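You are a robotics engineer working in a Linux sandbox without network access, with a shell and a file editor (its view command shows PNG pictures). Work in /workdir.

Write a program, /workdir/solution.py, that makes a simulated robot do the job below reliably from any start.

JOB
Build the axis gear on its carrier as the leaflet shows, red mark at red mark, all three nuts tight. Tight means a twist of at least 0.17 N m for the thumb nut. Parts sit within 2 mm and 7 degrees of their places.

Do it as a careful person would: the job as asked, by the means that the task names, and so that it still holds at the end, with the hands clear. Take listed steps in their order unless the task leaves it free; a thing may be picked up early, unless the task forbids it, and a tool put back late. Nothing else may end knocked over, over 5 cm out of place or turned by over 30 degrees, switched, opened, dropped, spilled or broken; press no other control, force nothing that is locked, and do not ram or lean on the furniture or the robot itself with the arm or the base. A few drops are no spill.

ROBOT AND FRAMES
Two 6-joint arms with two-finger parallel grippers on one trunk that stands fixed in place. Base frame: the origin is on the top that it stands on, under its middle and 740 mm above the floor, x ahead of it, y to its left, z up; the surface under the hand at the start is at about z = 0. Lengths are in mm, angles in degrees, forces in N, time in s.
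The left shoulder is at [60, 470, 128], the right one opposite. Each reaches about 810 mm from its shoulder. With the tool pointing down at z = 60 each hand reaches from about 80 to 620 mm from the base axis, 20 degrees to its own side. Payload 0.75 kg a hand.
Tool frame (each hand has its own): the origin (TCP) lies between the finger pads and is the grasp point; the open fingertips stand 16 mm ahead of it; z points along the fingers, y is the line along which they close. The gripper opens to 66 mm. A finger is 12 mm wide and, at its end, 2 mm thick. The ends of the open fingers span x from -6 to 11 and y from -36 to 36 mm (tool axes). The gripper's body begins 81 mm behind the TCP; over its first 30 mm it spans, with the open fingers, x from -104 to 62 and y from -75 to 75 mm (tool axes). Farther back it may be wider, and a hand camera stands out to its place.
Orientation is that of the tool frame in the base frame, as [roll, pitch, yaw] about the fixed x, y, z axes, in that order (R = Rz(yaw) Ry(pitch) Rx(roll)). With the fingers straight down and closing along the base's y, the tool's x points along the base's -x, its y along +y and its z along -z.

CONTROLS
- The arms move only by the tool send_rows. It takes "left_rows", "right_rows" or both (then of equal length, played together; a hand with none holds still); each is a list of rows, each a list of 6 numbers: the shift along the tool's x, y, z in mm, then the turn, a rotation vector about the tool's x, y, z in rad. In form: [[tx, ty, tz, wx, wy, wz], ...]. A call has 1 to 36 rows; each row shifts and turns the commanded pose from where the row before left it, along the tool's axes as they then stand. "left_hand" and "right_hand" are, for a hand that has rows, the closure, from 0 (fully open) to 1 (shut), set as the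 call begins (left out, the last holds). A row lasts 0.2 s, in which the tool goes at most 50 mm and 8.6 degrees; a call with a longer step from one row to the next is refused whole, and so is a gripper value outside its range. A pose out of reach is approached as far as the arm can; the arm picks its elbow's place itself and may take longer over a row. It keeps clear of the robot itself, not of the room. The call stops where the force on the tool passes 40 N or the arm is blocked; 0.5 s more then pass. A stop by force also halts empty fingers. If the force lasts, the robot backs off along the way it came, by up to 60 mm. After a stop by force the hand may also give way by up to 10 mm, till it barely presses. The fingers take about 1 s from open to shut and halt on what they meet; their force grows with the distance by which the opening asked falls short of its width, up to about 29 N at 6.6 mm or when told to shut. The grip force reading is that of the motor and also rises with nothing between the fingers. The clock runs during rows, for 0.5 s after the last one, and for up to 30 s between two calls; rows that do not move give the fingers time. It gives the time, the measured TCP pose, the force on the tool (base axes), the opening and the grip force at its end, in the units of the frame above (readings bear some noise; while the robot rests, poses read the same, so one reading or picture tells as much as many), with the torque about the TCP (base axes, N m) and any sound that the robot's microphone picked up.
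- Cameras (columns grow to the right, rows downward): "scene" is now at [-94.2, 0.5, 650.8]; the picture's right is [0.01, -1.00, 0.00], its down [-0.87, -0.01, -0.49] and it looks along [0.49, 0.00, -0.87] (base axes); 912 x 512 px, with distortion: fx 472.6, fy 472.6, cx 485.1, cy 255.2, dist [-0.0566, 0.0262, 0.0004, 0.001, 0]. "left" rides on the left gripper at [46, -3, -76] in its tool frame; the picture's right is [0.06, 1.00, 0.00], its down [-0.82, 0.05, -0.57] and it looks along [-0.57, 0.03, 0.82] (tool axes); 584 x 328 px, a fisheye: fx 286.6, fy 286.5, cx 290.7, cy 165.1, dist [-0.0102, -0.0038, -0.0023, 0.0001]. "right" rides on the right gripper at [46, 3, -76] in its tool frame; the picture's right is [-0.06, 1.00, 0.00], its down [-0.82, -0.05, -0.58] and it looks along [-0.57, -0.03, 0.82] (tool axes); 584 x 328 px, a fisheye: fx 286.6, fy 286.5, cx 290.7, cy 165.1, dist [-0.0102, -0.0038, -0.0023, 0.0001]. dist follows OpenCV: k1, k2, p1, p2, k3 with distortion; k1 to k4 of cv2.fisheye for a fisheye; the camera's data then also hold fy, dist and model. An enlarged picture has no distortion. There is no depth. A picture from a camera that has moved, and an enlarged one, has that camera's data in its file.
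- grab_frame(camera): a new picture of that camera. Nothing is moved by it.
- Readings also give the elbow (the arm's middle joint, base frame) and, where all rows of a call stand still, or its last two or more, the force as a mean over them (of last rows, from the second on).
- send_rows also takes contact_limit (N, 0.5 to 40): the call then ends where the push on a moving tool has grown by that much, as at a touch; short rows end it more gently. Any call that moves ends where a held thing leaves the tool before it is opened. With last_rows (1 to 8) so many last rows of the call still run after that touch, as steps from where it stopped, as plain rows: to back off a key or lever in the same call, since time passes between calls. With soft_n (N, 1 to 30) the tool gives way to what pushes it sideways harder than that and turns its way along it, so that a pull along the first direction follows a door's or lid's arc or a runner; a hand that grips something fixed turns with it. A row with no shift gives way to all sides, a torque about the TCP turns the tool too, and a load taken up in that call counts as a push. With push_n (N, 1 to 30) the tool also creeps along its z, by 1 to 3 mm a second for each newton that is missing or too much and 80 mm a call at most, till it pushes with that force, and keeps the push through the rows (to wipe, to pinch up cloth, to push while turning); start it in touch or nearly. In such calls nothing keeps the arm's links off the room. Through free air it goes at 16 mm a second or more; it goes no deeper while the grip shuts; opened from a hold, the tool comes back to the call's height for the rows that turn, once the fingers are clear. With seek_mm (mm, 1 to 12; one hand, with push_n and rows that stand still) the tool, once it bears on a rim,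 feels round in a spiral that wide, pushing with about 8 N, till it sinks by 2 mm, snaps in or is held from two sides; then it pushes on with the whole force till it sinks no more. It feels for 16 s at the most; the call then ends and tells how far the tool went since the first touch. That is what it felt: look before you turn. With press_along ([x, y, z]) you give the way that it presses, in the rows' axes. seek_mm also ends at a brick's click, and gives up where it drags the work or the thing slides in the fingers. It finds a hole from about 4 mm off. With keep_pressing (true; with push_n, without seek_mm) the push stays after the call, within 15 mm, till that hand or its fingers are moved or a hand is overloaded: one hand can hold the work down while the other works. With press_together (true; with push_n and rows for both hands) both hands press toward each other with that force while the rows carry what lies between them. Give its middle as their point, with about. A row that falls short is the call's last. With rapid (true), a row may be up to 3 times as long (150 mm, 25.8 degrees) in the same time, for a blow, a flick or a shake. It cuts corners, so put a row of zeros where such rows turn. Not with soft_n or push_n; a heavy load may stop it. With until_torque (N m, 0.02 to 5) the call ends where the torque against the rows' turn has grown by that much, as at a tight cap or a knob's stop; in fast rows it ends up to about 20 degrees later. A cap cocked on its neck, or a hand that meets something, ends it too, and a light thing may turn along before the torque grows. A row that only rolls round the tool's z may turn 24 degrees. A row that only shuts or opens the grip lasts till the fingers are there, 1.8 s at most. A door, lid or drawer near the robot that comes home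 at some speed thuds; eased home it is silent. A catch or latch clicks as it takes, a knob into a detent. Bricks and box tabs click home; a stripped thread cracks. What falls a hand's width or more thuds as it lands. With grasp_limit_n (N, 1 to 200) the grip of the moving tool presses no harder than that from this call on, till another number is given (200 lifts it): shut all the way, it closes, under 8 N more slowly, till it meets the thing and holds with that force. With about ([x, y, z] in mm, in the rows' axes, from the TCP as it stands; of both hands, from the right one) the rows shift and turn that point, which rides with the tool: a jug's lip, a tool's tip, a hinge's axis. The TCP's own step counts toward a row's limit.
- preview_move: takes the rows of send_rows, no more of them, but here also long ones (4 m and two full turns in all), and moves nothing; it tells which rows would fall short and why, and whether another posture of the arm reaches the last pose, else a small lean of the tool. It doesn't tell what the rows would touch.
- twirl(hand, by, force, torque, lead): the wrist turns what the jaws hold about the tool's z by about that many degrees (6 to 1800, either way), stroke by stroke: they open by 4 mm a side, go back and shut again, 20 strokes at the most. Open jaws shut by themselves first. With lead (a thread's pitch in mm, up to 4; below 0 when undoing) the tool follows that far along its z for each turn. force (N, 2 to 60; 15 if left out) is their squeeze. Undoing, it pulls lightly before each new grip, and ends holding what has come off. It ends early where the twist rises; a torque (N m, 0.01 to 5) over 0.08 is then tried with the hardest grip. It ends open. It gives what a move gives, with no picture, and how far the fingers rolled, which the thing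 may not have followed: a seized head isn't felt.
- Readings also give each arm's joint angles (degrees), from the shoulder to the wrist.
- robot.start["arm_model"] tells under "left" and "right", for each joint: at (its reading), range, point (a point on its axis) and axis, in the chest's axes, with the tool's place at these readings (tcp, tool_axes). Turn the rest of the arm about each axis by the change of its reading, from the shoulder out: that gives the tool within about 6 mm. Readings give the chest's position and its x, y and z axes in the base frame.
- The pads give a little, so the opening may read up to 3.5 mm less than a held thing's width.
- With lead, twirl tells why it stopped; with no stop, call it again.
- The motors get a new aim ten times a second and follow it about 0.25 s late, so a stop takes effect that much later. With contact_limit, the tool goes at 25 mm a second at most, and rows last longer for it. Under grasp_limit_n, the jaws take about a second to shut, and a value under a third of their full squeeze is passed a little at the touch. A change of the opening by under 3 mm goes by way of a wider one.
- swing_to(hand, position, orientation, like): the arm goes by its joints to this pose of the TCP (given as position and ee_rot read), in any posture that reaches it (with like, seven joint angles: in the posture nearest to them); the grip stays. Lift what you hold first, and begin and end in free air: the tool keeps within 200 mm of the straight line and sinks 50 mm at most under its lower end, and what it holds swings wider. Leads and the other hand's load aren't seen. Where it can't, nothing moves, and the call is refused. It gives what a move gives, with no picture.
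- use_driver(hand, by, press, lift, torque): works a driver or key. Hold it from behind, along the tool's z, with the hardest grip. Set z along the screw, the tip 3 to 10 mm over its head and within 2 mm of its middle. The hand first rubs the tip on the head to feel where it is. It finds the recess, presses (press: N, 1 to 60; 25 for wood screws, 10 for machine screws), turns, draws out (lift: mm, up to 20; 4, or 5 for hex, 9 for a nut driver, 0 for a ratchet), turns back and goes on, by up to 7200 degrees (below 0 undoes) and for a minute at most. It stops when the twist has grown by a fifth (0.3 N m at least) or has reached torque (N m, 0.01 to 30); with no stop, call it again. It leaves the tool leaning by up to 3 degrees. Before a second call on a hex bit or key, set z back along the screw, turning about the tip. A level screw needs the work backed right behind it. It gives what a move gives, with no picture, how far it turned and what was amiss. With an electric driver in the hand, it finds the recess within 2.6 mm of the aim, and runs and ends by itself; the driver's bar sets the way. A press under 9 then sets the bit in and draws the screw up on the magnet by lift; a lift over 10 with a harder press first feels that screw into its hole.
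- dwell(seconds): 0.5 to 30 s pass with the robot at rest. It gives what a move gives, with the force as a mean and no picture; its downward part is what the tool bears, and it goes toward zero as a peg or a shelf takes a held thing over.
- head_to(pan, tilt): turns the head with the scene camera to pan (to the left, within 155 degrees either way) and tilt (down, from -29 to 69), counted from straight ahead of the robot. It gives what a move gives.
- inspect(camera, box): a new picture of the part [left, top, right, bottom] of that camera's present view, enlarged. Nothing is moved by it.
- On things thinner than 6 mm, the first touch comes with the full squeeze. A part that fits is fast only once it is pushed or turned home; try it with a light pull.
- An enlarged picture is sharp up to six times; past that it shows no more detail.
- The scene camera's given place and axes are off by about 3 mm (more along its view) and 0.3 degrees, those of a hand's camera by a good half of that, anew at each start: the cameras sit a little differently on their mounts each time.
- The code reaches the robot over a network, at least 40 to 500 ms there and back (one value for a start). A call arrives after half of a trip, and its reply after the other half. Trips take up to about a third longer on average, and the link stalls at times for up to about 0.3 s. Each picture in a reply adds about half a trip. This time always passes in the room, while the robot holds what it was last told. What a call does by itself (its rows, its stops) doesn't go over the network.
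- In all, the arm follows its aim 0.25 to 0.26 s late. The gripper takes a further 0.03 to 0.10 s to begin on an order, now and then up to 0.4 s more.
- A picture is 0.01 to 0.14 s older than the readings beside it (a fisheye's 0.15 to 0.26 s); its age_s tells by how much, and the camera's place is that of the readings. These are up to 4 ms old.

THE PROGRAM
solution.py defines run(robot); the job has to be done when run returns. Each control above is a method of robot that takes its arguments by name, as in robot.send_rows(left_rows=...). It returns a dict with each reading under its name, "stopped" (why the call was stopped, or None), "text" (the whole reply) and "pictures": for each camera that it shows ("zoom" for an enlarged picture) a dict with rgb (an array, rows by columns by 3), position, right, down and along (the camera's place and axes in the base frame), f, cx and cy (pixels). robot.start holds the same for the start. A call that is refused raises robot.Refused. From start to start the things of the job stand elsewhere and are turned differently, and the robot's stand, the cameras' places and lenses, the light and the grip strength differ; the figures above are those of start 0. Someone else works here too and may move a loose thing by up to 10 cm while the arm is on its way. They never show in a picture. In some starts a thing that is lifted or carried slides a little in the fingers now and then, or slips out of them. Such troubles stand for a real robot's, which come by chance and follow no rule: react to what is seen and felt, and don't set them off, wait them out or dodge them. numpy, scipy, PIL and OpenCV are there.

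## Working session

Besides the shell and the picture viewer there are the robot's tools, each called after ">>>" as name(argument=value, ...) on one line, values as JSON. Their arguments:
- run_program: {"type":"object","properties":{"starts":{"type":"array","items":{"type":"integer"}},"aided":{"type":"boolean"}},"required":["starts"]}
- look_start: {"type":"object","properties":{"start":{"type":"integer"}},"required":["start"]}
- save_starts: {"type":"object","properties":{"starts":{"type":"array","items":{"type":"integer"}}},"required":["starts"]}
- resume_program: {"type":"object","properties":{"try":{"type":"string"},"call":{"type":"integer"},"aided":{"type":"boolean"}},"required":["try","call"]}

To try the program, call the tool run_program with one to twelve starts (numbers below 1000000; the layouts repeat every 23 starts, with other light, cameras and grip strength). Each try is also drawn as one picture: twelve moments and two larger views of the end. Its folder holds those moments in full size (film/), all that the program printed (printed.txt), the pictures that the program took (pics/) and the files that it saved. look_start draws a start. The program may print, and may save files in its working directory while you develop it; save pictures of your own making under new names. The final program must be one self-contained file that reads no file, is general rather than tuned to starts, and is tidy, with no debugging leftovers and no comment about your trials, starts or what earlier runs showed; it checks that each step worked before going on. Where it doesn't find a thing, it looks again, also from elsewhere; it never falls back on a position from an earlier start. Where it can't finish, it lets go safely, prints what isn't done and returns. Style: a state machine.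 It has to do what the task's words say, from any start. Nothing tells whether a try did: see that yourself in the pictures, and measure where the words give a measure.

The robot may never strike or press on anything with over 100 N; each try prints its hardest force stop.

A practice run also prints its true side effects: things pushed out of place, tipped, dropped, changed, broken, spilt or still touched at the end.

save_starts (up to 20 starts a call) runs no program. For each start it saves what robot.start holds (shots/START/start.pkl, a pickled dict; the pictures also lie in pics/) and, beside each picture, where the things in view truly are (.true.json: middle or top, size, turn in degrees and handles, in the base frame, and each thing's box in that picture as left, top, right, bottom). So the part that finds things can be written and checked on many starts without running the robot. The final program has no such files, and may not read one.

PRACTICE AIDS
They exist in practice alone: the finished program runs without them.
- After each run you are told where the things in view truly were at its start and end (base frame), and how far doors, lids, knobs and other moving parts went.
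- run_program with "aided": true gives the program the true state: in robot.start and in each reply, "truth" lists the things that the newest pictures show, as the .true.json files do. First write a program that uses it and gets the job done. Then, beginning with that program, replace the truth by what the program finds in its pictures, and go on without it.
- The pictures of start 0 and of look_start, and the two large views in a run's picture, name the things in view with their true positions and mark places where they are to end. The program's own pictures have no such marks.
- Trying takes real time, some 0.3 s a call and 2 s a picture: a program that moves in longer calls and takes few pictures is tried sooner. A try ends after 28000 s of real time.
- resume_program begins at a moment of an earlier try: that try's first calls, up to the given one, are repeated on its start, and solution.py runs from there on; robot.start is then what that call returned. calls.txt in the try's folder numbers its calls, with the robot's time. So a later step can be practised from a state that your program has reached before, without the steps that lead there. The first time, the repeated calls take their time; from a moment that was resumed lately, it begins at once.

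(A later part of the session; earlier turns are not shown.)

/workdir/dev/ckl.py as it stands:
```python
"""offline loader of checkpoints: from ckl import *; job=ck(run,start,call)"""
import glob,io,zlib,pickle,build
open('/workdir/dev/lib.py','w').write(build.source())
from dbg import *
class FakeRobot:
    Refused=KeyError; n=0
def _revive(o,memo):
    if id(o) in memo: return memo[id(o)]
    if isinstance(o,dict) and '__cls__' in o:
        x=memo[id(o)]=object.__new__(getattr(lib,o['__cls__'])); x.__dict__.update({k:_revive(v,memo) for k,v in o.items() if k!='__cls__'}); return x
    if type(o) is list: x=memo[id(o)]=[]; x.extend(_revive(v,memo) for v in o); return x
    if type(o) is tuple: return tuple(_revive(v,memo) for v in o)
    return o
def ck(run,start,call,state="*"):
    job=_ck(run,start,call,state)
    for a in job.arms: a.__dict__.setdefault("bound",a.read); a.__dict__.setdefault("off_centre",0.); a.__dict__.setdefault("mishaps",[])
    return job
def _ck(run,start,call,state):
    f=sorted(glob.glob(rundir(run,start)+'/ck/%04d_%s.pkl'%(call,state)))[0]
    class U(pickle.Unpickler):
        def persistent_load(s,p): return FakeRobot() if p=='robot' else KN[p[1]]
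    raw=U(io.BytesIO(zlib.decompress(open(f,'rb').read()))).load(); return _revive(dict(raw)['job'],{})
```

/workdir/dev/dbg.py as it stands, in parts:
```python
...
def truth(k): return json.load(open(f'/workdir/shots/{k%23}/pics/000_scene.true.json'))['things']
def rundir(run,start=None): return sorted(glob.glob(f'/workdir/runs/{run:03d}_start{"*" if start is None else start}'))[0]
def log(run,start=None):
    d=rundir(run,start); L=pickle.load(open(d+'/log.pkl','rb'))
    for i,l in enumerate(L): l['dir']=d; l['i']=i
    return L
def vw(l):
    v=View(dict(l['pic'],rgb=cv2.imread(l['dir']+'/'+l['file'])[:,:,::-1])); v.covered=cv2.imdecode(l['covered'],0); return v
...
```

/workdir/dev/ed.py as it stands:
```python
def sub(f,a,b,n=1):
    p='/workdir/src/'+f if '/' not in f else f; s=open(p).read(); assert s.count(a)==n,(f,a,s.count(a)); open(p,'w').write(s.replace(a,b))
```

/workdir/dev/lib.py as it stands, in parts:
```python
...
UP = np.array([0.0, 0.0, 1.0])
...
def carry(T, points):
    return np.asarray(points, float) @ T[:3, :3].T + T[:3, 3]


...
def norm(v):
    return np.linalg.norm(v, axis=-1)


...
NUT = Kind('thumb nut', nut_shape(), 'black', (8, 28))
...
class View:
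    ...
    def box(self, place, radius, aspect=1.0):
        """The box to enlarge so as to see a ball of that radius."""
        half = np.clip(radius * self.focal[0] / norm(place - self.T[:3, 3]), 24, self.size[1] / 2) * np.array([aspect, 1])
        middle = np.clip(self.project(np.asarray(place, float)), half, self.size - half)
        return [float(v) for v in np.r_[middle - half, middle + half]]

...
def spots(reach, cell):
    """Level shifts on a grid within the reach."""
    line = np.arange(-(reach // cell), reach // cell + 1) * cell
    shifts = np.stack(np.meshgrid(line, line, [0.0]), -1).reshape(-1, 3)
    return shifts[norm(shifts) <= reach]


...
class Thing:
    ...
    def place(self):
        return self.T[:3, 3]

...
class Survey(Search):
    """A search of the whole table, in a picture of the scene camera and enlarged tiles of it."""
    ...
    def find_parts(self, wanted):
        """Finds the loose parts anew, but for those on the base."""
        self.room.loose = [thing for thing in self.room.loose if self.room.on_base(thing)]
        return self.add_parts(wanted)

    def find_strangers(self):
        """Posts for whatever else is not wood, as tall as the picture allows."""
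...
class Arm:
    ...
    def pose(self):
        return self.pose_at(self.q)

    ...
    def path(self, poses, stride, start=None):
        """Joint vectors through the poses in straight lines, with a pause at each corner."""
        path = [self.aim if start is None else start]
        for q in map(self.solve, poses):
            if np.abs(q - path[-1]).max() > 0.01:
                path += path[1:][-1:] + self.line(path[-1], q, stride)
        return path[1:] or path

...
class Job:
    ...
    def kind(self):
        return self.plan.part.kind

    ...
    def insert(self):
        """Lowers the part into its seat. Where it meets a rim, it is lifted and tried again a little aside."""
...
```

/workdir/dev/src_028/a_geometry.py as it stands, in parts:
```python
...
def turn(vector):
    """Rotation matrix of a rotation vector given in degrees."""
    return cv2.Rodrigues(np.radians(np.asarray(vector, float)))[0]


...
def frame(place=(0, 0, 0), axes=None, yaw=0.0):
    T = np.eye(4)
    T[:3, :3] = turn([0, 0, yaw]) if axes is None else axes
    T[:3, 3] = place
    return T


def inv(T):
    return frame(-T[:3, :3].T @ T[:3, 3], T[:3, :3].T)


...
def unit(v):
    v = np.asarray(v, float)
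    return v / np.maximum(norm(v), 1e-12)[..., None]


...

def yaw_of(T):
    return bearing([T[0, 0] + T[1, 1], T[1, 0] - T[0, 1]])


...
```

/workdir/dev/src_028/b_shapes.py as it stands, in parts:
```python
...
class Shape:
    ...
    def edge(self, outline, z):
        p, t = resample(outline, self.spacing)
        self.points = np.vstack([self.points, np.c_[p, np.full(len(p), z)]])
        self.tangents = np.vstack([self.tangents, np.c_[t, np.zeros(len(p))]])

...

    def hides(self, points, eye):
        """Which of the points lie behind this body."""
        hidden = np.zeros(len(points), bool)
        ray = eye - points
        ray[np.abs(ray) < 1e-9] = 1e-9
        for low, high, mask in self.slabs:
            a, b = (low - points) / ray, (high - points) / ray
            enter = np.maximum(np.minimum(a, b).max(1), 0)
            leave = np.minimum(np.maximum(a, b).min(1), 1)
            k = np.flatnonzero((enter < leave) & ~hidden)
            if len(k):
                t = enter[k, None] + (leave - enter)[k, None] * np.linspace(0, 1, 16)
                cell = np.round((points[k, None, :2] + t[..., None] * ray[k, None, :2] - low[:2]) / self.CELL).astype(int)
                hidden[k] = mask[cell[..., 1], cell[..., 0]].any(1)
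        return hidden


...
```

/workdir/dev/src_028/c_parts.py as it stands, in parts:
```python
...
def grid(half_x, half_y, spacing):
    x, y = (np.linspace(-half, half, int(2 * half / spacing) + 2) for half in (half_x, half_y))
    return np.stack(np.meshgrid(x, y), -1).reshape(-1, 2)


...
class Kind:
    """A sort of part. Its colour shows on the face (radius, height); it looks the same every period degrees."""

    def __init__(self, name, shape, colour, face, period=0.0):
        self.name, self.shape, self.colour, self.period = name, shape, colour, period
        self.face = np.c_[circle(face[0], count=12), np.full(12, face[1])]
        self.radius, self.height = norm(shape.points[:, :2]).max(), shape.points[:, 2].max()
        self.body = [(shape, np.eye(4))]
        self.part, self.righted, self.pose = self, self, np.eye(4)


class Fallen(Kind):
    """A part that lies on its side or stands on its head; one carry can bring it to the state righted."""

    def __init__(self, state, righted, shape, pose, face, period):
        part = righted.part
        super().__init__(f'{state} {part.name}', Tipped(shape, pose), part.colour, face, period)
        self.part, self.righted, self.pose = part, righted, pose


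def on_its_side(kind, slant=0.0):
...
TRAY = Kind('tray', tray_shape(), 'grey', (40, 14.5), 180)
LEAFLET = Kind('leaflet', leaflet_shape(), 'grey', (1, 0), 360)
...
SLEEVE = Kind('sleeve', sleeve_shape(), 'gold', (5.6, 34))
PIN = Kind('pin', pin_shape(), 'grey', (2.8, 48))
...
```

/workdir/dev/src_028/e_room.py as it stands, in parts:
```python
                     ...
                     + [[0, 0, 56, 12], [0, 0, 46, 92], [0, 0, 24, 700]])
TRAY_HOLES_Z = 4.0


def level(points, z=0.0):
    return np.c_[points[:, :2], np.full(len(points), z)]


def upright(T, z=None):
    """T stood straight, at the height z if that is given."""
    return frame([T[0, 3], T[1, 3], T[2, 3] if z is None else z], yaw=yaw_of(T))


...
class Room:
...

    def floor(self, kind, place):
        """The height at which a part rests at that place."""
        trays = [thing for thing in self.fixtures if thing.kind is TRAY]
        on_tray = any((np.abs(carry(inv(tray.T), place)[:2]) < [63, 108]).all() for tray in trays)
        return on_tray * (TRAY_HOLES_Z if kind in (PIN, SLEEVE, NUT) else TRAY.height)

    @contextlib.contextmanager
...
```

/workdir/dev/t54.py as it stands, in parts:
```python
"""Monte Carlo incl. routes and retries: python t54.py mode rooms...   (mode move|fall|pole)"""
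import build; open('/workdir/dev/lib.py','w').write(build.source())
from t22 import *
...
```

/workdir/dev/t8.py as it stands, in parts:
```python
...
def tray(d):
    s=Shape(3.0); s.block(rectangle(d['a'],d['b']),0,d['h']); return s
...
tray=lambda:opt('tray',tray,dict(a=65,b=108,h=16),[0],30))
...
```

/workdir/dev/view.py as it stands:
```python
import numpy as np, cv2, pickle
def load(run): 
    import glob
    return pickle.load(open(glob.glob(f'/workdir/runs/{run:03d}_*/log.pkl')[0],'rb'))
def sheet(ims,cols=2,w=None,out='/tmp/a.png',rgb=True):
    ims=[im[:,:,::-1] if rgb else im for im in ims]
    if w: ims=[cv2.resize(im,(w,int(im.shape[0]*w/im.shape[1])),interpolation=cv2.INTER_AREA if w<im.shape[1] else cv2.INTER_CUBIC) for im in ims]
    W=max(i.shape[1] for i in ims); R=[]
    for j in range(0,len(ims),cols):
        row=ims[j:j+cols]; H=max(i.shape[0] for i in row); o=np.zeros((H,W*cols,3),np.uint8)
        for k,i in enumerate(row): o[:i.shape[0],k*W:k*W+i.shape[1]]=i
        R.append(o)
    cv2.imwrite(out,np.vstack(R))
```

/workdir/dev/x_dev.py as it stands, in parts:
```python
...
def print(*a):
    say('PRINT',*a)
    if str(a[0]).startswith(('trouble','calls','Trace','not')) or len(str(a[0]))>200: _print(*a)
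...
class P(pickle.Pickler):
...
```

>>> run_program(starts=[0,1,2,3,4,5,6,7], aided=true)

```text
start 0: the program ran to its end; ended at 142 s after 113 calls; force stops 0; side effects: none; picture: runs/029_start0/film.png
truly, at the start (base frame, mm): pin ring middle [350.0, 157.0, 13.0], turned -92.0 degrees; gold cam middle [409.0, -5.0, 5.0], turned -87.0 degrees; blue disc middle [122.0, 256.0, 5.0], turned -166.0 degrees; black cam middle [471.0, 213.0, 5.0], turned 81.0 degrees; red disc middle [452.0, 343.0, 5.0], turned 131.0 degrees; ring pin middle [191.0, -48.0, 24.0], turned -143.0 degrees; ring pin middle [92.0, -285.0, 24.0], turned -79.0 degrees; ring pin middle [416.0, -45.0, 24.0], turned 2.0 degrees; ring pin middle [412.0, -426.0, 24.0], turned 140.0 degrees; ring pin middle [436.0, 48.0, 24.0], turned -29.0 degrees; ring pin middle [243.0, 87.0, 24.0], turned -102.0 degrees; ring pin middle [184.0, -89.0, 24.0], turned -43.0 degrees; roller sleeve middle [378.0, -181.0, 17.0], turned -111.0 degrees; roller sleeve middle [114.0, 67.0, 17.0], turned -53.0 degrees; roller sleeve middle [159.0, -362.0, 17.0], turned 165.0 degrees; carrier cover middle [451.0, -180.0, 11.0], turned -66.0 degrees
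truly, at the end (base frame, mm): pin ring middle [579.0, 269.0, 13.0], turned -21.0 degrees; gold cam middle [354.0, 63.0, 9.0], turned -92.0 degrees; blue disc middle [211.0, 38.0, 11.0], turned -157.0 degrees; black cam middle [471.0, 213.0, 5.0], turned 81.0 degrees; red disc middle [452.0, 325.0, 5.0], turned 92.0 degrees; ring pin middle [191.0, -48.0, 24.0], turned -143.0 degrees; ring pin middle [92.0, -285.0, 24.0], turned -79.0 degrees; ring pin middle [416.0, -45.0, 24.0], turned 2.0 degrees; ring pin middle [412.0, -426.0, 24.0], turned 140.0 degrees; ring pin middle [436.0, 48.0, 24.0], turned -29.0 degrees; ring pin middle [243.0, 87.0, 24.0], turned -102.0 degrees; ring pin middle [184.0, -89.0, 24.0], turned -43.0 degrees; roller sleeve middle [378.0, -181.0, 17.0], turned -111.0 degrees; roller sleeve middle [114.0, 67.0, 17.0], turned -53.0 degrees; roller sleeve middle [159.0, -362.0, 17.0], turned 165.0 degrees; carrier cover middle [236.0, -218.0, 25.0], turned -46.0 degrees
trouble: the red disc is not where it was
calls 113 real 292 s left 19

start 1: the program ran to its end; ended at 172 s after 129 calls; force stops 0; side effects: none; picture: runs/029_start1/film.png
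truly, at the start (base frame, mm): pin ring middle [193.0, 273.0, 13.0], turned 95.0 degrees; gold cam middle [140.0, 120.0, 5.0], turned 96.0 degrees; blue disc middle [282.0, 463.0, 5.0], turned 27.0 degrees; black cam middle [464.0, 166.0, 5.0], turned 16.0 degrees; red disc middle [474.0, 395.0, 5.0], turned 81.0 degrees; ring pin middle [204.0, 17.0, 24.0], turned 24.0 degrees; ring pin middle [415.0, -257.0, 24.0], turned -58.0 degrees; ring pin middle [181.0, 73.0, 24.0], turned 60.0 degrees; ring pin middle [196.0, -337.0, 24.0], turned -132.0 degrees; ring pin middle [456.0, -202.0, 24.0], turned -95.0 degrees; ring pin middle [427.0, 70.0, 24.0], turned 114.0 degrees; ring pin middle [172.0, -262.0, 24.0], turned -95.0 degrees; roller sleeve middle [352.0, -300.0, 17.0], turned -7.0 degrees; roller sleeve middle [104.0, -153.0, 17.0], turned 44.0 degrees; roller sleeve middle [123.0, 35.0, 17.0], turned 97.0 degrees; carrier cover middle [284.0, -385.0, 11.0], turned -161.0 degrees
truly, at the end (base frame, mm): pin ring middle [305.0, 70.0, 31.0], turned -90.0 degrees; gold cam middle [346.0, 36.0, 43.0], turned 104.0 degrees; blue disc middle [279.0, 184.0, 10.0], turned -18.0 degrees; black cam middle [476.0, 253.0, 5.0], turned 2.0 degrees; red disc middle [234.0, -31.0, 17.0], turned 23.0 degrees; ring pin middle [204.0, 17.0, 24.0], turned 24.0 degrees; ring pin middle [415.0, -257.0, 24.0], turned -58.0 degrees; ring pin middle [181.0, 73.0, 24.0], turned 60.0 degrees; ring pin middle [196.0, -337.0, 24.0], turned -132.0 degrees; ring pin middle [456.0, -202.0, 24.0], turned -95.0 degrees; ring pin middle [427.0, 70.0, 24.0], turned 114.0 degrees; ring pin middle [172.0, -262.0, 24.0], turned -95.0 degrees; roller sleeve middle [352.0, -300.0, 17.0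], turned -7.0 degrees; roller sleeve middle [104.0, -153.0, 17.0], turned 44.0 degrees; roller sleeve middle [123.0, 35.0, 17.0], turned 97.0 degrees; carrier cover middle [365.0, -116.0, 19.0], turned -135.0 degrees
trouble: the black cam is not where it was
calls 129 real 349 s left 18

start 2: the program ran to its end; ended at 196 s after 126 calls; force stops 0; side effects: none; picture: runs/029_start2/film.png
truly, at the start (base frame, mm): pin ring middle [87.0, 228.0, 13.0], turned 170.0 degrees; gold cam middle [110.0, 51.0, 5.0], turned 14.0 degrees; blue disc middle [305.0, 315.0, 5.0], turned -2.0 degrees; black cam middle [433.0, 73.0, 5.0], turned 160.0 degrees; red disc middle [493.0, 378.0, 5.0], turned 168.0 degrees; ring pin middle [375.0, 154.0, 24.0], turned 82.0 degrees; ring pin middle [100.0, -166.0, 24.0], turned 174.0 degrees; ring pin middle [192.0, -314.0, 24.0], turned -56.0 degrees; ring pin middle [343.0, 165.0, 24.0], turned -100.0 degrees; ring pin middle [327.0, -178.0, 24.0], turned -2.0 degrees; ring pin middle [329.0, -230.0, 24.0], turned 108.0 degrees; ring pin middle [70.0, 3.0, 24.0], turned -176.0 degrees; roller sleeve middle [397.0, -3.0, 17.0], turned 141.0 degrees; roller sleeve middle [339.0, -64.0, 17.0], turned 71.0 degrees; roller sleeve middle [365.0, -256.0, 17.0], turned 157.0 degrees; carrier cover middle [409.0, -103.0, 11.0], turned 12.0 degrees
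truly, at the end (base frame, mm): pin ring middle [255.0, 70.0, 31.0], turned -90.0 degrees; gold cam middle [269.0, 19.0, 43.0], turned 9.0 degrees; blue disc middle [179.0, -23.0, 17.0], turned -43.0 degrees; black cam middle [462.0, 159.0, 5.0], turned 161.0 degrees; red disc middle [143.0, 142.0, 10.0], turned 102.0 degrees; ring pin middle [375.0, 154.0, 24.0], turned 82.0 degrees; ring pin middle [100.0, -166.0, 24.0], turned 174.0 degrees; ring pin middle [192.0, -314.0, 24.0], turned -56.0 degrees; ring pin middle [343.0, 165.0, 24.0], turned -100.0 degrees; ring pin middle [327.0, -178.0, 24.0], turned -2.0 degrees; ring pin middle [329.0, -230.0, 24.0], turned 108.0 degrees; ring pin middle [70.0, 3.0, 24.0], turned -176.0 degrees; roller sleeve middle [397.0, -3.0, 17.0], turned 141.0 degrees; roller sleeve middle [339.0, -64.0, 17.0], turned 71.0 degrees; roller sleeve middle [365.0, -256.0, 17.0], turned 157.0 degrees; carrier cover middle [303.0, -91.0, 24.0], turned 24.0 degrees
trouble: the black cam is not where it was
calls 126 real 351 s left 18

start 3: the program ran to its end; ended at 135 s after 102 calls; force stops 0; side effects: none; picture: runs/029_start3/film.png
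truly, at the start (base frame, mm): pin ring middle [137.0, 146.0, 13.0], turned 69.0 degrees; gold cam middle [448.0, 239.0, 5.0], turned 162.0 degrees; blue disc middle [283.0, 388.0, 5.0], turned -77.0 degrees; black cam middle [598.0, 228.0, 5.0], turned 78.0 degrees; red disc middle [455.0, 382.0, 5.0], turned 150.0 degrees; ring pin middle [461.0, 176.0, 24.0], turned 20.0 degrees; ring pin middle [442.0, -235.0, 24.0], turned 46.0 degrees; ring pin middle [469.0, -105.0, 24.0], turned 55.0 degrees; ring pin middle [76.0, -96.0, 24.0], turned -36.0 degrees; ring pin middle [383.0, -204.0, 24.0], turned -46.0 degrees; ring pin middle [395.0, -108.0, 24.0], turned 159.0 degrees; ring pin middle [166.0, -68.0, 24.0], turned -72.0 degrees; roller sleeve middle [434.0, 28.0, 17.0], turned -9.0 degrees; roller sleeve middle [496.0, -303.0, 17.0], turned -47.0 degrees; roller sleeve middle [392.0, -263.0, 17.0], turned 128.0 degrees; carrier cover middle [180.0, -5.0, 11.0], turned 96.0 degrees
truly, at the end (base frame, mm): pin ring middle [196.0, -5.0, 25.0], turned 46.0 degrees; gold cam middle [448.0, 239.0, 5.0], turned 162.0 degrees; blue disc middle [205.0, 124.0, 10.0], turned -120.0 degrees; black cam middle [434.0, 11.0, 5.0], turned -46.0 degrees; red disc middle [455.0, 382.0, 5.0], turned 150.0 degrees; ring pin middle [461.0, 176.0, 24.0], turned 20.0 degrees; ring pin middle [442.0, -235.0, 24.0], turned 46.0 degrees; ring pin middle [469.0, -105.0, 24.0], turned 55.0 degrees; ring pin middle [76.0, -96.0, 24.0], turned -36.0 degrees; ring pin middle [383.0, -204.0, 24.0], turned -46.0 degrees; ring pin middle [395.0, -108.0, 24.0], turned 159.0 degrees; ring pin middle [155.0, -98.0, 6.0], turned -19.0 degrees; roller sleeve middle [459.0, 45.0, 7.0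], turned -55.0 degrees; roller sleeve middle [496.0, -303.0, 17.0], turned -47.0 degrees; roller sleeve middle [392.0, -263.0, 17.0], turned 128.0 degrees; carrier cover middle [180.0, -5.0, 11.0], turned 96.0 degrees
trouble: the left arm fell short: stopped in row 5 (left hand): the arm was blocked (hand on something outside); the commanded pose is now the measured one
calls 102 real 279 s left 19

start 4: the program ran to its end; ended at 350 s after 233 calls; force stops 0; side effects: none; picture: runs/029_start4/film.png
truly, at the start (base frame, mm): pin ring middle [89.0, 275.0, 13.0], turned 96.0 degrees; gold cam middle [97.0, -50.0, 5.0], turned 161.0 degrees; blue disc middle [229.0, 420.0, 5.0], turned -5.0 degrees; black cam middle [278.0, 212.0, 5.0], turned -122.0 degrees; red disc middle [377.0, 435.0, 5.0], turned 138.0 degrees; ring pin middle [214.0, 268.0, 24.0], turned -36.0 degrees; ring pin middle [376.0, -282.0, 24.0], turned -123.0 degrees; ring pin middle [442.0, 25.0, 24.0], turned -90.0 degrees; ring pin middle [196.0, 191.0, 24.0], turned 145.0 degrees; ring pin middle [102.0, -206.0, 24.0], turned 118.0 degrees; ring pin middle [86.0, 67.0, 24.0], turned 42.0 degrees; ring pin middle [328.0, -91.0, 24.0], turned -28.0 degrees; roller sleeve middle [383.0, 133.0, 17.0], turned 78.0 degrees; roller sleeve middle [88.0, 130.0, 17.0], turned 125.0 degrees; roller sleeve middle [306.0, -323.0, 17.0], turned 116.0 degrees; carrier cover middle [411.0, -186.0, 11.0], turned -56.0 degrees
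truly, at the end (base frame, mm): pin ring middle [255.0, 70.0, 31.0], turned -91.0 degrees; gold cam middle [255.0, 67.0, 37.0], turned -94.0 degrees; blue disc middle [255.0, 67.0, 37.0], turned -90.0 degrees; black cam middle [255.0, 73.0, 47.0], turned -89.0 degrees; red disc middle [255.0, 73.0, 47.0], turned 90.0 degrees; ring pin middle [214.0, 268.0, 24.0], turned -36.0 degrees; ring pin middle [376.0, -282.0, 24.0], turned -123.0 degrees; ring pin middle [442.0, 25.0, 24.0], turned -90.0 degrees; ring pin middle [366.0, 145.0, 6.0], turned -48.0 degrees; ring pin middle [102.0, -206.0, 24.0], turned 118.0 degrees; ring pin middle [146.0, -25.0, 6.0], turned -45.0 degrees; ring pin middle [503.0, -135.0, 6.0], turned -143.0 degrees; roller sleeve middle [212.0, 174.0, 7.0], turned 0.0 degrees; roller sleeve middle [267.0, 160.0, 12.0], turned 175.0 degrees; roller sleeve middle [306.0, -323.0, 17.0], turned 116.0 degrees; carrier cover middle [322.0, -114.0, 18.0], turned -45.0 degrees
calls 233 real 560 s left 14

start 5: the program ran to its end; ended at 359 s after 257 calls; force stops 0; side effects: none; picture: runs/029_start5/film.png
truly, at the start (base frame, mm): pin ring middle [205.0, 231.0, 13.0], turned 103.0 degrees; gold cam middle [189.0, 102.0, 5.0], turned -79.0 degrees; blue disc middle [355.0, 193.0, 5.0], turned -86.0 degrees; black cam middle [103.0, 349.0, 5.0], turned -21.0 degrees; red disc middle [458.0, 350.0, 5.0], turned 10.0 degrees; ring pin middle [454.0, 44.0, 24.0], turned 148.0 degrees; ring pin middle [396.0, -214.0, 24.0], turned -36.0 degrees; ring pin middle [435.0, -73.0, 24.0], turned 147.0 degrees; ring pin middle [444.0, -354.0, 24.0], turned -37.0 degrees; ring pin middle [147.0, -148.0, 24.0], turned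 174.0 degrees; ring pin middle [122.0, 36.0, 24.0], turned 48.0 degrees; ring pin middle [144.0, -219.0, 24.0], turned -111.0 degrees; roller sleeve middle [399.0, -354.0, 17.0], turned 61.0 degrees; roller sleeve middle [441.0, -179.0, 17.0], turned -93.0 degrees; roller sleeve middle [153.0, -33.0, 17.0], turned 31.0 degrees; carrier cover middle [552.0, -285.0, 11.0], turned -97.0 degrees
truly, at the end (base frame, mm): pin ring middle [305.0, 20.0, 31.0], turned -90.0 degrees; gold cam middle [305.0, 17.0, 37.0], turned -89.0 degrees; blue disc middle [305.0, 18.0, 37.0], turned -150.0 degrees; black cam middle [305.0, 23.0, 47.0], turned -92.0 degrees; red disc middle [305.0, 22.0, 47.0], turned -31.0 degrees; ring pin middle [335.0, 138.0, 6.0], turned -173.0 degrees; ring pin middle [396.0, -214.0, 24.0], turned -36.0 degrees; ring pin middle [161.0, -258.0, 6.0], turned 79.0 degrees; ring pin middle [444.0, -354.0, 24.0], turned -37.0 degrees; ring pin middle [147.0, -148.0, 24.0], turned 174.0 degrees; ring pin middle [392.0, 437.0, 6.0], turned 72.0 degrees; ring pin middle [144.0, -219.0, 24.0], turned -111.0 degrees; roller sleeve middle [399.0, -354.0, 17.0], turned 61.0 degrees; roller sleeve middle [213.0, 49.0, 11.0], turned -85.0 degrees; roller sleeve middle [129.0, -28.0, 7.0], turned 89.0 degrees; carrier cover middle [552.0, -285.0, 11.0], turned -97.0 degrees
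trouble: the red disc is not where it was
trouble: the sleeve is not where it was
calls 257 real 613 s left 14

start 6: the program ran to its end; ended at 481 s after 319 calls; force stops 0; side effects: none; picture: runs/029_start6/film.png
truly, at the start (base frame, mm): pin ring middle [163.0, 66.0, 13.0], turned 171.0 degrees; gold cam middle [391.0, 61.0, 5.0], turned 74.0 degrees; blue disc middle [163.0, 286.0, 5.0], turned 64.0 degrees; black cam middle [318.0, 53.0, 5.0], turned 164.0 degrees; red disc middle [386.0, 265.0, 5.0], turned -24.0 degrees; ring pin middle [550.0, -352.0, 24.0], turned 2.0 degrees; ring pin middle [375.0, -205.0, 24.0], turned 3.0 degrees; ring pin middle [136.0, -102.0, 24.0], turned -178.0 degrees; ring pin middle [426.0, -443.0, 24.0], turned -12.0 degrees; ring pin middle [177.0, -123.0, 24.0], turned -162.0 degrees; ring pin middle [447.0, -31.0, 24.0], turned -96.0 degrees; ring pin middle [446.0, -364.0, 24.0], turned 128.0 degrees; roller sleeve middle [384.0, -389.0, 17.0], turned -18.0 degrees; roller sleeve middle [373.0, -285.0, 17.0], turned -58.0 degrees; roller sleeve middle [132.0, -264.0, 17.0], turned -27.0 degrees; carrier cover middle [431.0, -282.0, 11.0], turned -92.0 degrees
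truly, at the end (base frame, mm): pin ring middle [305.0, -80.0, 31.0], turned -90.0 degrees; gold cam middle [305.0, -83.0, 37.0], turned -91.0 degrees; blue disc middle [305.0, -83.0, 37.0], turned 90.0 degrees; black cam middle [305.0, -77.0, 47.0], turned -88.0 degrees; red disc middle [305.0, -77.0, 47.0], turned -29.0 degrees; ring pin middle [550.0, -352.0, 24.0], turned 2.0 degrees; ring pin middle [170.0, -150.0, 6.0], turned 72.0 degrees; ring pin middle [166.0, -114.0, 6.0], turned -112.0 degrees; ring pin middle [426.0, -443.0, 24.0], turned -12.0 degrees; ring pin middle [473.0, -49.0, 6.0], turned -137.0 degrees; ring pin middle [110.0, -95.0, 6.0], turned -104.0 degrees; ring pin middle [342.0, -40.0, 43.0], turned -124.0 degrees; roller sleeve middle [291.0, -104.0, 49.0], turned 26.0 degrees; roller sleeve middle [333.0, -80.0, 49.0], turned -38.0 degrees; roller sleeve middle [291.0, -56.0, 49.0], turned -27.0 degrees; carrier cover middle [351.0, -325.0, 25.0], turned -91.0 degrees
trouble: the ring sits badly
calls 319 real 774 s left 11

start 7: the program ran to its end; ended at 516 s after 283 calls; force stops 0; side effects: none; picture: runs/029_start7/film.png
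truly, at the start (base frame, mm): pin ring middle [156.0, 244.0, 13.0], turned 94.0 degrees; gold cam middle [418.0, 450.0, 5.0], turned -25.0 degrees; blue disc middle [213.0, 485.0, 5.0], turned 172.0 degrees; black cam middle [290.0, 240.0, 5.0], turned -22.0 degrees; red disc middle [376.0, 336.0, 5.0], turned -177.0 degrees; ring pin middle [376.0, -62.0, 24.0], turned 36.0 degrees; ring pin middle [80.0, 16.0, 24.0], turned -171.0 degrees; ring pin middle [133.0, -40.0, 24.0], turned -67.0 degrees; ring pin middle [91.0, -276.0, 24.0], turned 17.0 degrees; ring pin middle [363.0, 44.0, 24.0], turned 173.0 degrees; ring pin middle [375.0, -14.0, 24.0], turned 144.0 degrees; ring pin middle [82.0, -21.0, 24.0], turned 107.0 degrees; roller sleeve middle [143.0, -80.0, 17.0], turned -9.0 degrees; roller sleeve middle [464.0, -265.0, 17.0], turned -121.0 degrees; roller sleeve middle [136.0, 38.0, 17.0], turned -164.0 degrees; carrier cover middle [391.0, -144.0, 11.0], turned -100.0 degrees
truly, at the end (base frame, mm): pin ring middle [255.0, 70.0, 31.0], turned -89.0 degrees; gold cam middle [255.0, 67.0, 37.0], turned -92.0 degrees; blue disc middle [254.0, 67.0, 37.0], turned 30.0 degrees; black cam middle [255.0, 73.0, 47.0], turned -92.0 degrees; red disc middle [255.0, 73.0, 47.0], turned 150.0 degrees; ring pin middle [243.0, 15.0, 56.0], turned 44.0 degrees; ring pin middle [80.0, 16.0, 24.0], turned -171.0 degrees; ring pin middle [196.0, 23.0, 14.0], turned -128.0 degrees; ring pin middle [91.0, -276.0, 24.0], turned 17.0 degrees; ring pin middle [372.0, 75.0, 6.0], turned -88.0 degrees; ring pin middle [263.0, -36.0, 13.0], turned 153.0 degrees; ring pin middle [82.0, -21.0, 24.0], turned 107.0 degrees; roller sleeve middle [241.0, 94.0, 49.0], turned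 -39.0 degrees; roller sleeve middle [241.0, 46.0, 49.0], turned -107.0 degrees; roller sleeve middle [283.0, 70.0, 49.0], turned -132.0 degrees; carrier cover middle [351.0, -344.0, 11.0], turned -135.0 degrees
calls 283 real 779 s left 11
```

```bash
cd /workdir/dev; cat > /tmp/t.py <<'E'
import sys,time; sys.path.insert(0,'/workdir/dev')
from dbg import *
ims=[]
for st in range(8):
    L=log(29,st); E=[l for l in L if l['tag']=='end']
    tr=E[0]['truth']; tr=tr['things'] if isinstance(tr,dict) else tr
    print(st,'|',' | '.join('%s %s t%s'%(t['name'],np.array(t['centre']).astype(int),t['tilt']) for t in tr if t['tilt']>1))
    print('    drops',' '.join('%s %s'%(n,P[:2].astype(int)) for n,P in E[0]['drops']))
    v=vw(E[0]); b=v.box(np.array([300,-40,0]),260,1.78); x0,y0,x1,y1=map(int,b)
    ims.append(vw(E[-1]).rgb); cv2.putText(ims[-1],str(st),(5,40),0,1.3,(255,0,0),3)
sheet(ims,3,660)
E
python /tmp/t.py
```

```text
0 | gold cam [354  63   9] t19 | blue disc [211  38  11] t8
    drops ring [549 358] blue disc [217  36] gold cam [350  50] cover [ 225 -219]
1 | gold cam [346  36  43] t59 | blue disc [279 184  10] t6 | red disc [234 -31  17] t5 | carrier cover [ 365 -116   19] t23
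    drops gold cam [355  36] blue disc [298 156] red disc [242 -25] cover [ 357 -110]
2 | gold cam [269  19  43] t32 | blue disc [179 -23  17] t4 | red disc [143 142  10] t6 | carrier cover [303 -91  24] t20
    drops blue disc [176 -16] red disc [162 137] gold cam [263  19] cover [294 -89]
3 | pin ring [196  -5  25] t8 | blue disc [205 124  10] t6 | ring pin [155 -98   6] t90 | roller sleeve [459  45   7] t90
    drops ring [221 -54] black cam [387   9] blue disc [221 109]
4 | ring pin [366 145   6] t90 | ring pin [146 -25   6] t90 | ring pin [ 503 -135    6] t90 | roller sleeve [212 174   7] t90 | roller sleeve [267 160  12] t109 | carrier cover [ 322 -114   18] t18
    drops sleeve [212 152] pin [316 106] thumb nut [303  -2] sleeve [263 133] pin [183  13] thumb nut [ 388 -283] pin [ 398 -155] cover [ 308 -107]
5 | ring pin [335 138   6] t90 | ring pin [ 161 -258    6] t90 | ring pin [392 437   6] t90 | roller sleeve [213  49  11] t73 | roller sleeve [129 -28   7] t90
    drops pin [331  82] thumb nut [255  -3] pin [ 213 -259] thumb nut [277 -76] sleeve [233  30] pin [294  74] thumb nut [ 389 -353]
6 | ring pin [ 170 -150    6] t90 | ring pin [ 166 -114    6] t90 | ring pin [473 -49   6] t90 | ring pin [110 -95   6] t90 | ring pin [342 -40  43] t72
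    drops pin [ 361 -113] thumb nut [275  10] pin [ 272 -152] thumb nut [382 -51] pin [ 131 -102] thumb nut [ 344 -162] pin [320 -34] cover [ 345 -327]
7 | ring pin [196  23  14] t90 | ring pin [372  75   6] t90 | ring pin [263 -36  13] t70
    drops pin [339  70] pin [264 -16] thumb nut [195  56] pin [219   0] thumb nut [ 309 -144] pin [243  13] cover [ 364 -329]
```

View /tmp/a.png

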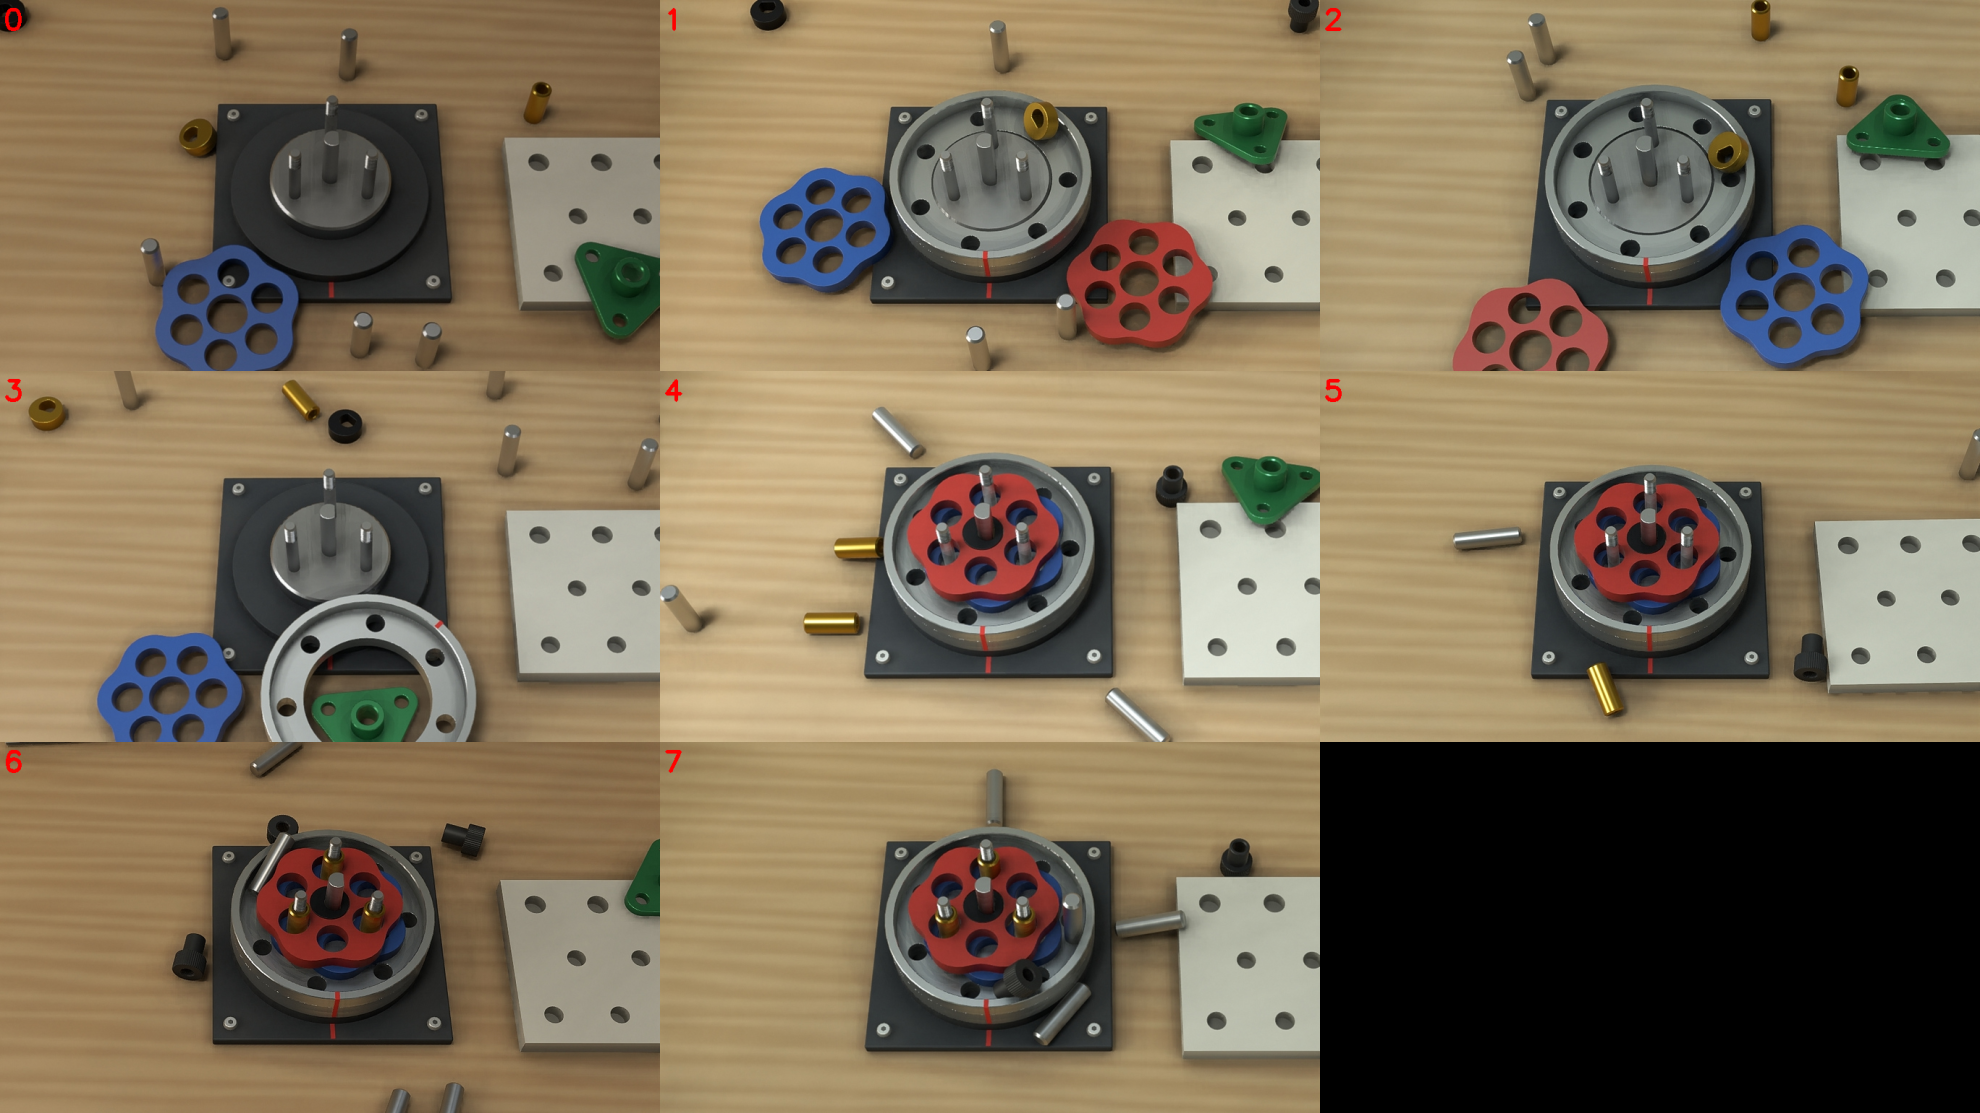

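```bash
cd /workdir/dev; cat > t69.py <<'E'
from ckl import *
import sys,time
WORDS={'pin ring':'ring','ring pin':'pin','roller sleeve':'sleeve','carrier cover':'cover'}
def scene(st):
    L=log(29,st); E=[l for l in L if l['tag']=='end']; tr=E[0]['truth']; tr=tr['things'] if isinstance(tr,dict) else tr
    job=ck(29,st,int(sorted(glob.glob(rundir(29,st)+'/ck/*_end.pkl'))[0].split('/')[-1][:4]),'end')
    V=[vw(l) for l in E]
    first=ck(29,st,19,'calibrate').room; off=np.median([t.place[:2]-min((np.array(x['centre'][:2]) for x in truth(st)),key=lambda c:norm(c-t.place[:2])) for t in first.loose if t.kind is not NUT],0)
    tr=[(WORDS.get(t['name'],t['name']),np.array(t['centre'])+np.r_[off,0],t['tilt']) for t in tr]
    return job,V,tr,L
def centre(t): return carry(t.T@t.kind.pose,UP*t.kind.part.height/2)
if __name__=='__main__':
  for st in map(int,sys.argv[1:]):
    job,V,tr,L=scene(st); room=job.room; old=list(room.loose)
    t0=time.time(); S=Survey(room,V[0],V[1:13]); f=S.find_parts([k for k,_ in job.steps]); S.find_strangers()
    print(st,'%.0fs'%(time.time()-t0),'want',len(job.steps),'got',len(room.loose))
    for n,c,tilt in tr:
        if any(t.kind.name==n and norm(centre(t)-c)<5 for t in old+room.built): continue
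        m=[t for t in room.loose if t.kind.part.name==n and norm((centre(t)-c)[:2])<20]
        print('   ',n,c.round(),'tilt',tilt,'->',' '.join('%s %s s%.2f'%(t.kind.name,(centre(t)-c).round(1),t.score) for t in m) or 'MISSED')
    for t in room.loose:
        if not any(norm(centre(t)-centre(o))<5 for o in old) and not any(t.kind.part.name==n and norm((centre(t)-c)[:2])<20 for n,c,_ in tr): print('    extra',t.kind.name,t.place.round(),'s%.2f'%t.score)
E
(python t69.py 0 1 2 3 > /tmp/o1 &  python t69.py 4 5 6 7 > /tmp/o2; wait); cat /tmp/o1 /tmp/o2
```

```text
0 21s want 19 got 19
    ring [575. 273.  13.] tilt 0 -> ring [-1.2  0.6 -0.5] s0.75
    gold cam [350.  67.   9.] tilt 19 -> gold cam [ 2.1  0.1 -4.1] s0.51
    blue disc [207.  42.  11.] tilt 8 -> blue disc [ 1.2  0.1 -6. ] s0.72
    red disc [448. 329.   5.] tilt 0 -> red disc [-0.6  0.3  0. ] s0.89
    cover [ 232. -214.   25.] tilt 0 -> cover [-4.7 -4.6  0. ] s0.76
1 18s want 18 got 16
    gold cam [351.  39.  43.] tilt 59 -> MISSED
    blue disc [284. 187.  10.] tilt 6 -> blue disc [ 2.   1.9 -5. ] s0.78
    black cam [481. 256.   5.] tilt 0 -> black cam [-0.3  0.6 -0.1] s0.85
    red disc [239. -28.  17.] tilt 5 -> red disc [  5.1   0.5 -12. ] s0.74
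    cover [ 370. -113.   19.] tilt 23 -> MISSED
2 16s want 18 got 16
    gold cam [265.  26.  43.] tilt 32 -> MISSED
    blue disc [175. -16.  17.] tilt 4 -> blue disc [  4.5  -1.4 -12. ] s0.68
    black cam [458. 166.   5.] tilt 0 -> black cam [-0.8  0.7 -0.1] s0.82
    red disc [139. 149.  10.] tilt 6 -> red disc [ 1.4 -0.7 -5. ] s0.67
    pin [66. 10. 24.] tilt 0 -> MISSED
    cover [299. -84.  24.] tilt 20 -> MISSED
3 17s want 19 got 18
    ring [199. -10.  25.] tilt 8 -> MISSED
    blue disc [208. 119.  10.] tilt 6 -> blue disc [ 1.3  1.3 -5. ] s0.84
    black cam [437.   6.   5.] tilt 0 -> black cam [ 0.5 -0.3 -0.1] s0.84
    pin [ 158. -103.    6.] tilt 90 -> lying pin [ 1.1  0.2 -0.1] s0.53
    sleeve [462.  40.   7.] tilt 90 -> lying sleeve [-2.3 -0.2 -0.1] s0.53
    cover [183. -10.  11.] tilt 0 -> cover [ 6.9  0.7 -0.5] s0.63
4 16s want 14 got 13
    pin [365. 144.   6.] tilt 90 -> lying pin [ 1.3  1.1 -0.1] s0.53
    pin [145. -26.   6.] tilt 90 -> lying pin [ 0.3  0.7 -0.1] s0.53
    pin [ 502. -136.    6.] tilt 90 -> lying pin [-1.8  0.7 -0.1] s0.42
    sleeve [211. 173.   7.] tilt 90 -> lying sleeve [ 0.7  0.6 -0.1] s0.51
    sleeve [266. 159.  12.] tilt 109 -> lying sleeve [ 1.2  1.  -5.1] s0.53
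    cover [ 321. -115.   18.] tilt 18 -> MISSED
    extra inverted thumb nut [ 330. -242.    0.] s0.74
    extra inverted thumb nut [314. -53.   0.] s0.69
5 14s want 14 got 14
    pin [332. 135.   6.] tilt 90 -> lying pin [ 1.5  0.3 -0.1] s0.53
    pin [ 158. -261.    6.] tilt 90 -> lying pin [ 0.9 -0.9 -0.1] s0.53
    pin [389. 434.   6.] tilt 90 -> MISSED
    sleeve [210.  46.  11.] tilt 73 -> lying sleeve [ 0.8 -0.  -4.1] s0.53
    sleeve [126. -31.   7.] tilt 90 -> lying sleeve [-0.6  1.1 -0.1] s0.53
    cover [ 549. -288.   11.] tilt 0 -> cover [-7.7  0.7 -0.5] s0.82
    extra slanting thumb nut [ 373. -339.    0.] s0.70
    extra lying thumb nut [234. -91.   0.] s0.62
    extra lying thumb nut [156. -47.   0.] s0.60
    extra lying pin [ 12. 380.   0.] s0.53
6 17s want 11 got 11
    pin [ 170. -152.    6.] tilt 90 -> lying pin [ 1.1 -0.6 -0.1] s0.53
    pin [ 166. -116.    6.] tilt 90 -> lying pin [ 1.3 -0.4 -0.1] s0.53
    pin [473. -51.   6.] tilt 90 -> lying pin [ 0.4 -0.4 -0.1] s0.52
    pin [110. -97.   6.] tilt 90 -> lying pin [ 1.8 -0.5 -0.1] s0.53
    pin [342. -42.  43.] tilt 72 -> MISSED
    cover [ 351. -327.   25.] tilt 0 -> cover [  3.3  -7.1 -14.5] s0.70
    extra lying thumb nut [289.  12.   0.] s0.66
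    extra lying thumb nut [ 390. -185.    0.] s0.55
    extra lying pin [ 19. 382.   0.] s0.53
    extra lying thumb nut [417. 578.   0.] s0.42
7 15s want 11 got 9
    pin [243.  12.  56.] tilt 0 -> MISSED
    pin [196.  20.  14.] tilt 90 -> lying pin [ 6.1 -1.1 -8.1] s0.53
    pin [372.  72.   6.] tilt 90 -> lying pin [ 0.5 -0.1 -0.1] s0.52
    pin [263. -39.  13.] tilt 70 -> lying pin [-0.7  3.5 -7.1] s0.49
    cover [ 351. -347.   11.] tilt 0 -> cover [-5.9  5.6 -0.5] s0.81
    extra inverted thumb nut [ 316. -101.    0.] s0.63
    extra lying thumb nut [ 282. -372.    0.] s0.57
```

```bash
cd /workdir/dev; grep -n "floor(" ../src/*.py; python - <<'E'
from ed import sub
sub('b_shapes.py','''    def hides(self, points, eye):
        """Which of the points lie behind this body."""''','''    def top(self, points):
        """How high the body reaches at the places of the points."""
        tops = np.zeros(len(points))
        for low, high, mask in self.slabs:
            cell = np.clip(np.round((points[:, :2] - low[:2]) / self.CELL).astype(int), 0, np.array(mask.shape[::-1]) - 1)
            tops = np.maximum(tops, mask[cell[:, 1], cell[:, 0]] * (high[2] + 0.3))
        return tops

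    def hides(self, points, eye):
        """Which of the points lie behind this body."""''')
sub('c_parts.py','''    """A sort of part. Its colour shows on the face (radius, height); it looks the same every period degrees."""
''','''    """A sort of part. Its colour shows on the face (radius, height); it looks the same every period degrees.

    Its sole is the points on which it can rest.
    """
''')
sub('c_parts.py','''        self.part, self.righted, self.pose = self, self, np.eye(4)
''','''        self.part, self.righted, self.pose = self, self, np.eye(4)
        self.sole = np.zeros((1, 3))
        if self.height < self.radius:
            points = level(grid(self.radius, self.radius, self.radius / 12))
            self.sole = points[shape.top(points) > 0]
''')
sub('c_parts.py','''        self.part, self.righted, self.pose = part, righted, pose
''','''        self.part, self.righted, self.pose = part, righted, pose
        self.sole = np.outer(np.linspace(-0.47, 0.47, 25), pose[:3, 2] * [part.height, 0, 0])
''')
sub('e_room.py','''def level(points, z=0.0):
    return np.c_[points[:, :2], np.full(len(points), z)]


''','')
sub('a_geometry.py','''def yaw_of(T):''','''def level(points, z=0.0):
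    return np.c_[points[:, :2], np.full(len(points), z)]


def yaw_of(T):''')
sub('e_room.py','''    def floor(self, kind, place):
        """The height at which a part rests at that place."""
        trays = [thing for thing in self.fixtures if thing.kind is TRAY]
        on_tray = any((np.abs(carry(inv(tray.T), place)[:2]) < [63, 108]).all() for tray in trays)
        return on_tray * (TRAY_HOLES_Z if kind in (PIN, SLEEVE, NUT) else TRAY.height)
''','''    def rest(self, kind, T):
        """The pose in which a part comes to rest at T's place and turn: on the table, the base or the tray, or across an edge."""
        T = upright(T, 0)
        sole = carry(T, kind.sole)
        supports = [thing for thing in [self.base] + self.fixtures + self.built[:1] if thing.kind is not LEAFLET]
        heights = np.max([thing.kind.shape.top(carry(inv(thing.T), sole)) + thing.place[2] for thing in supports], 0)
        if kind in (PIN, SLEEVE, NUT) and np.isclose(heights[0], TRAY.height):
            return upright(T, TRAY_HOLES_Z)
        middles = (heights - SLOPES @ (sole - T[:3, 3]).T).max(1)
        k = (middles + 0.1 * norm(SLOPES)).argmin()
        return frame(T[:3, 3] + UP * middles[k], turn(np.degrees(np.cross(unit(SLOPES[k] + UP), UP))) @ T[:3, :3])

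    def rests(self, kind, T, eye):
        """The poses in which a part can rest that looks from eye as if it were at T."""
        middle = carry(T, UP * kind.height / 2)
        ray, heights = (eye - middle) / (eye - middle)[2], np.arange(0, 30, 3)
        poses = [self.rest(kind, frame(ray * (z - T[2, 3])) @ T) for z in heights]
        misfit = np.abs([pose[2, 3] for pose in poses] - heights)
        return [poses[k] for k in np.flatnonzero(misfit <= max(1.5, misfit.min()))]
''')
sub('e_room.py',"TRAY_HOLES_Z = 4.0\n","TRAY_HOLES_Z = 4.0\nSLOPES = spots(20, 1) * 0.03\n")
E
grep -n "Fallen(" ../src/c_parts.py; sed -n '/    def candidates/,/    def add_parts/p' ../src/e_room.py
```

```text
../src/e_room.py:127:    def floor(self, kind, place):
../src/e_room.py:177:                        found += self.closer(view, kind, upright(T, self.room.floor(kind, T[:3, 3])), yaws)
158:class Fallen(Kind):
185:LYING_SLEEVE = Fallen('lying', SLEEVE, sleeve_shape(True), on_its_side(SLEEVE), (3, 13), 180)
186:LYING_PIN = Fallen('lying', PIN, pin_shape(True), on_its_side(PIN), (2, 11), 180)
187:LYING_NUT = Fallen('lying', NUT, NUT.shape, on_its_side(NUT), (3, 17), 360)
188:SLANTING_NUT = Fallen('slanting', NUT, NUT.shape, on_its_side(NUT, 13.5), (3, 17), 360)
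189:INVERTED_NUT = Fallen('inverted', LYING_NUT, NUT.shape, frame(UP * NUT.height, turn([0, 180, 0])), (8, 12), 0)
    def candidates(self, kind):
        """Everything that looks like a part of this kind."""
        found = []
        cell = 3 if kind.radius > 15 else 1.5
        yaws = np.arange(0, kind.period, min(30.0, (200 if kind.radius > 30 else 300) / kind.radius)) if kind.period else [0]
        for view, places in zip(self.views, self.shares):
            places = places[::1 if cell < 2 else 3]
            places = places[coloured(view, kind.colour, places[:, None] + kind.face[::6]).any(1)]
            places = places[coloured(view, kind.colour, places[:, None] + kind.face[::2]).mean(1) > 0.55]
            if len(places):
                for score, T in sweep(view, kind.body, spun(frame(), yaws), places, cell, count=8, apart=kind.radius * 1.5):
                    if score > 0.2:
                        found += self.closer(view, kind, upright(T, self.room.floor(kind, T[:3, 3])), yaws)
        return found

    def closer(self, view, kind, T, yaws):
        """A list with the part near T, if a closer study bears it out."""
        lying = streak(view, kind, T) if kind in SHINY_RODS else None
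        if lying is not None:
            return [Thing(kind, lying, 0.58)]
        near = sweep(view, kind.body, spun(T, [0] if kind.radius > 30 else yaws), spots(6 + round(T[2, 3] / 2), 1), 1)
        if not near or near[0][0] < 0.3:
            return []
        views = [other for other in self.views if other.inside(other.project(carry(T, kind.face))).any()]
        fit = Fit(views, kind.body, near[0][1], [3, 3, 0.3, 0.1, 0.1, 8 if kind.period else 0.01], widths=(1.5, 0.7))
        T = upright(fit.T, T[2, 3])
        score = max((score for other in views for score, _ in sweep(other, kind.body, [T], spots(0, 1), 1)), default=0)
        face = np.max([coloured(other, kind.colour, carry(T, kind.face)) for other in views or [view]], 0)
        face &= view.in_sight(carry(T, kind.face), [(thing.kind.shape, thing.T) for thing in self.room.built])
        if score < 0.45 or face.mean() < 0.5:
            return []
        return [Thing(kind, turned_to_mark(views, T)[0] if kind is RING else T, score)]

    def add_parts(self, wanted):
```

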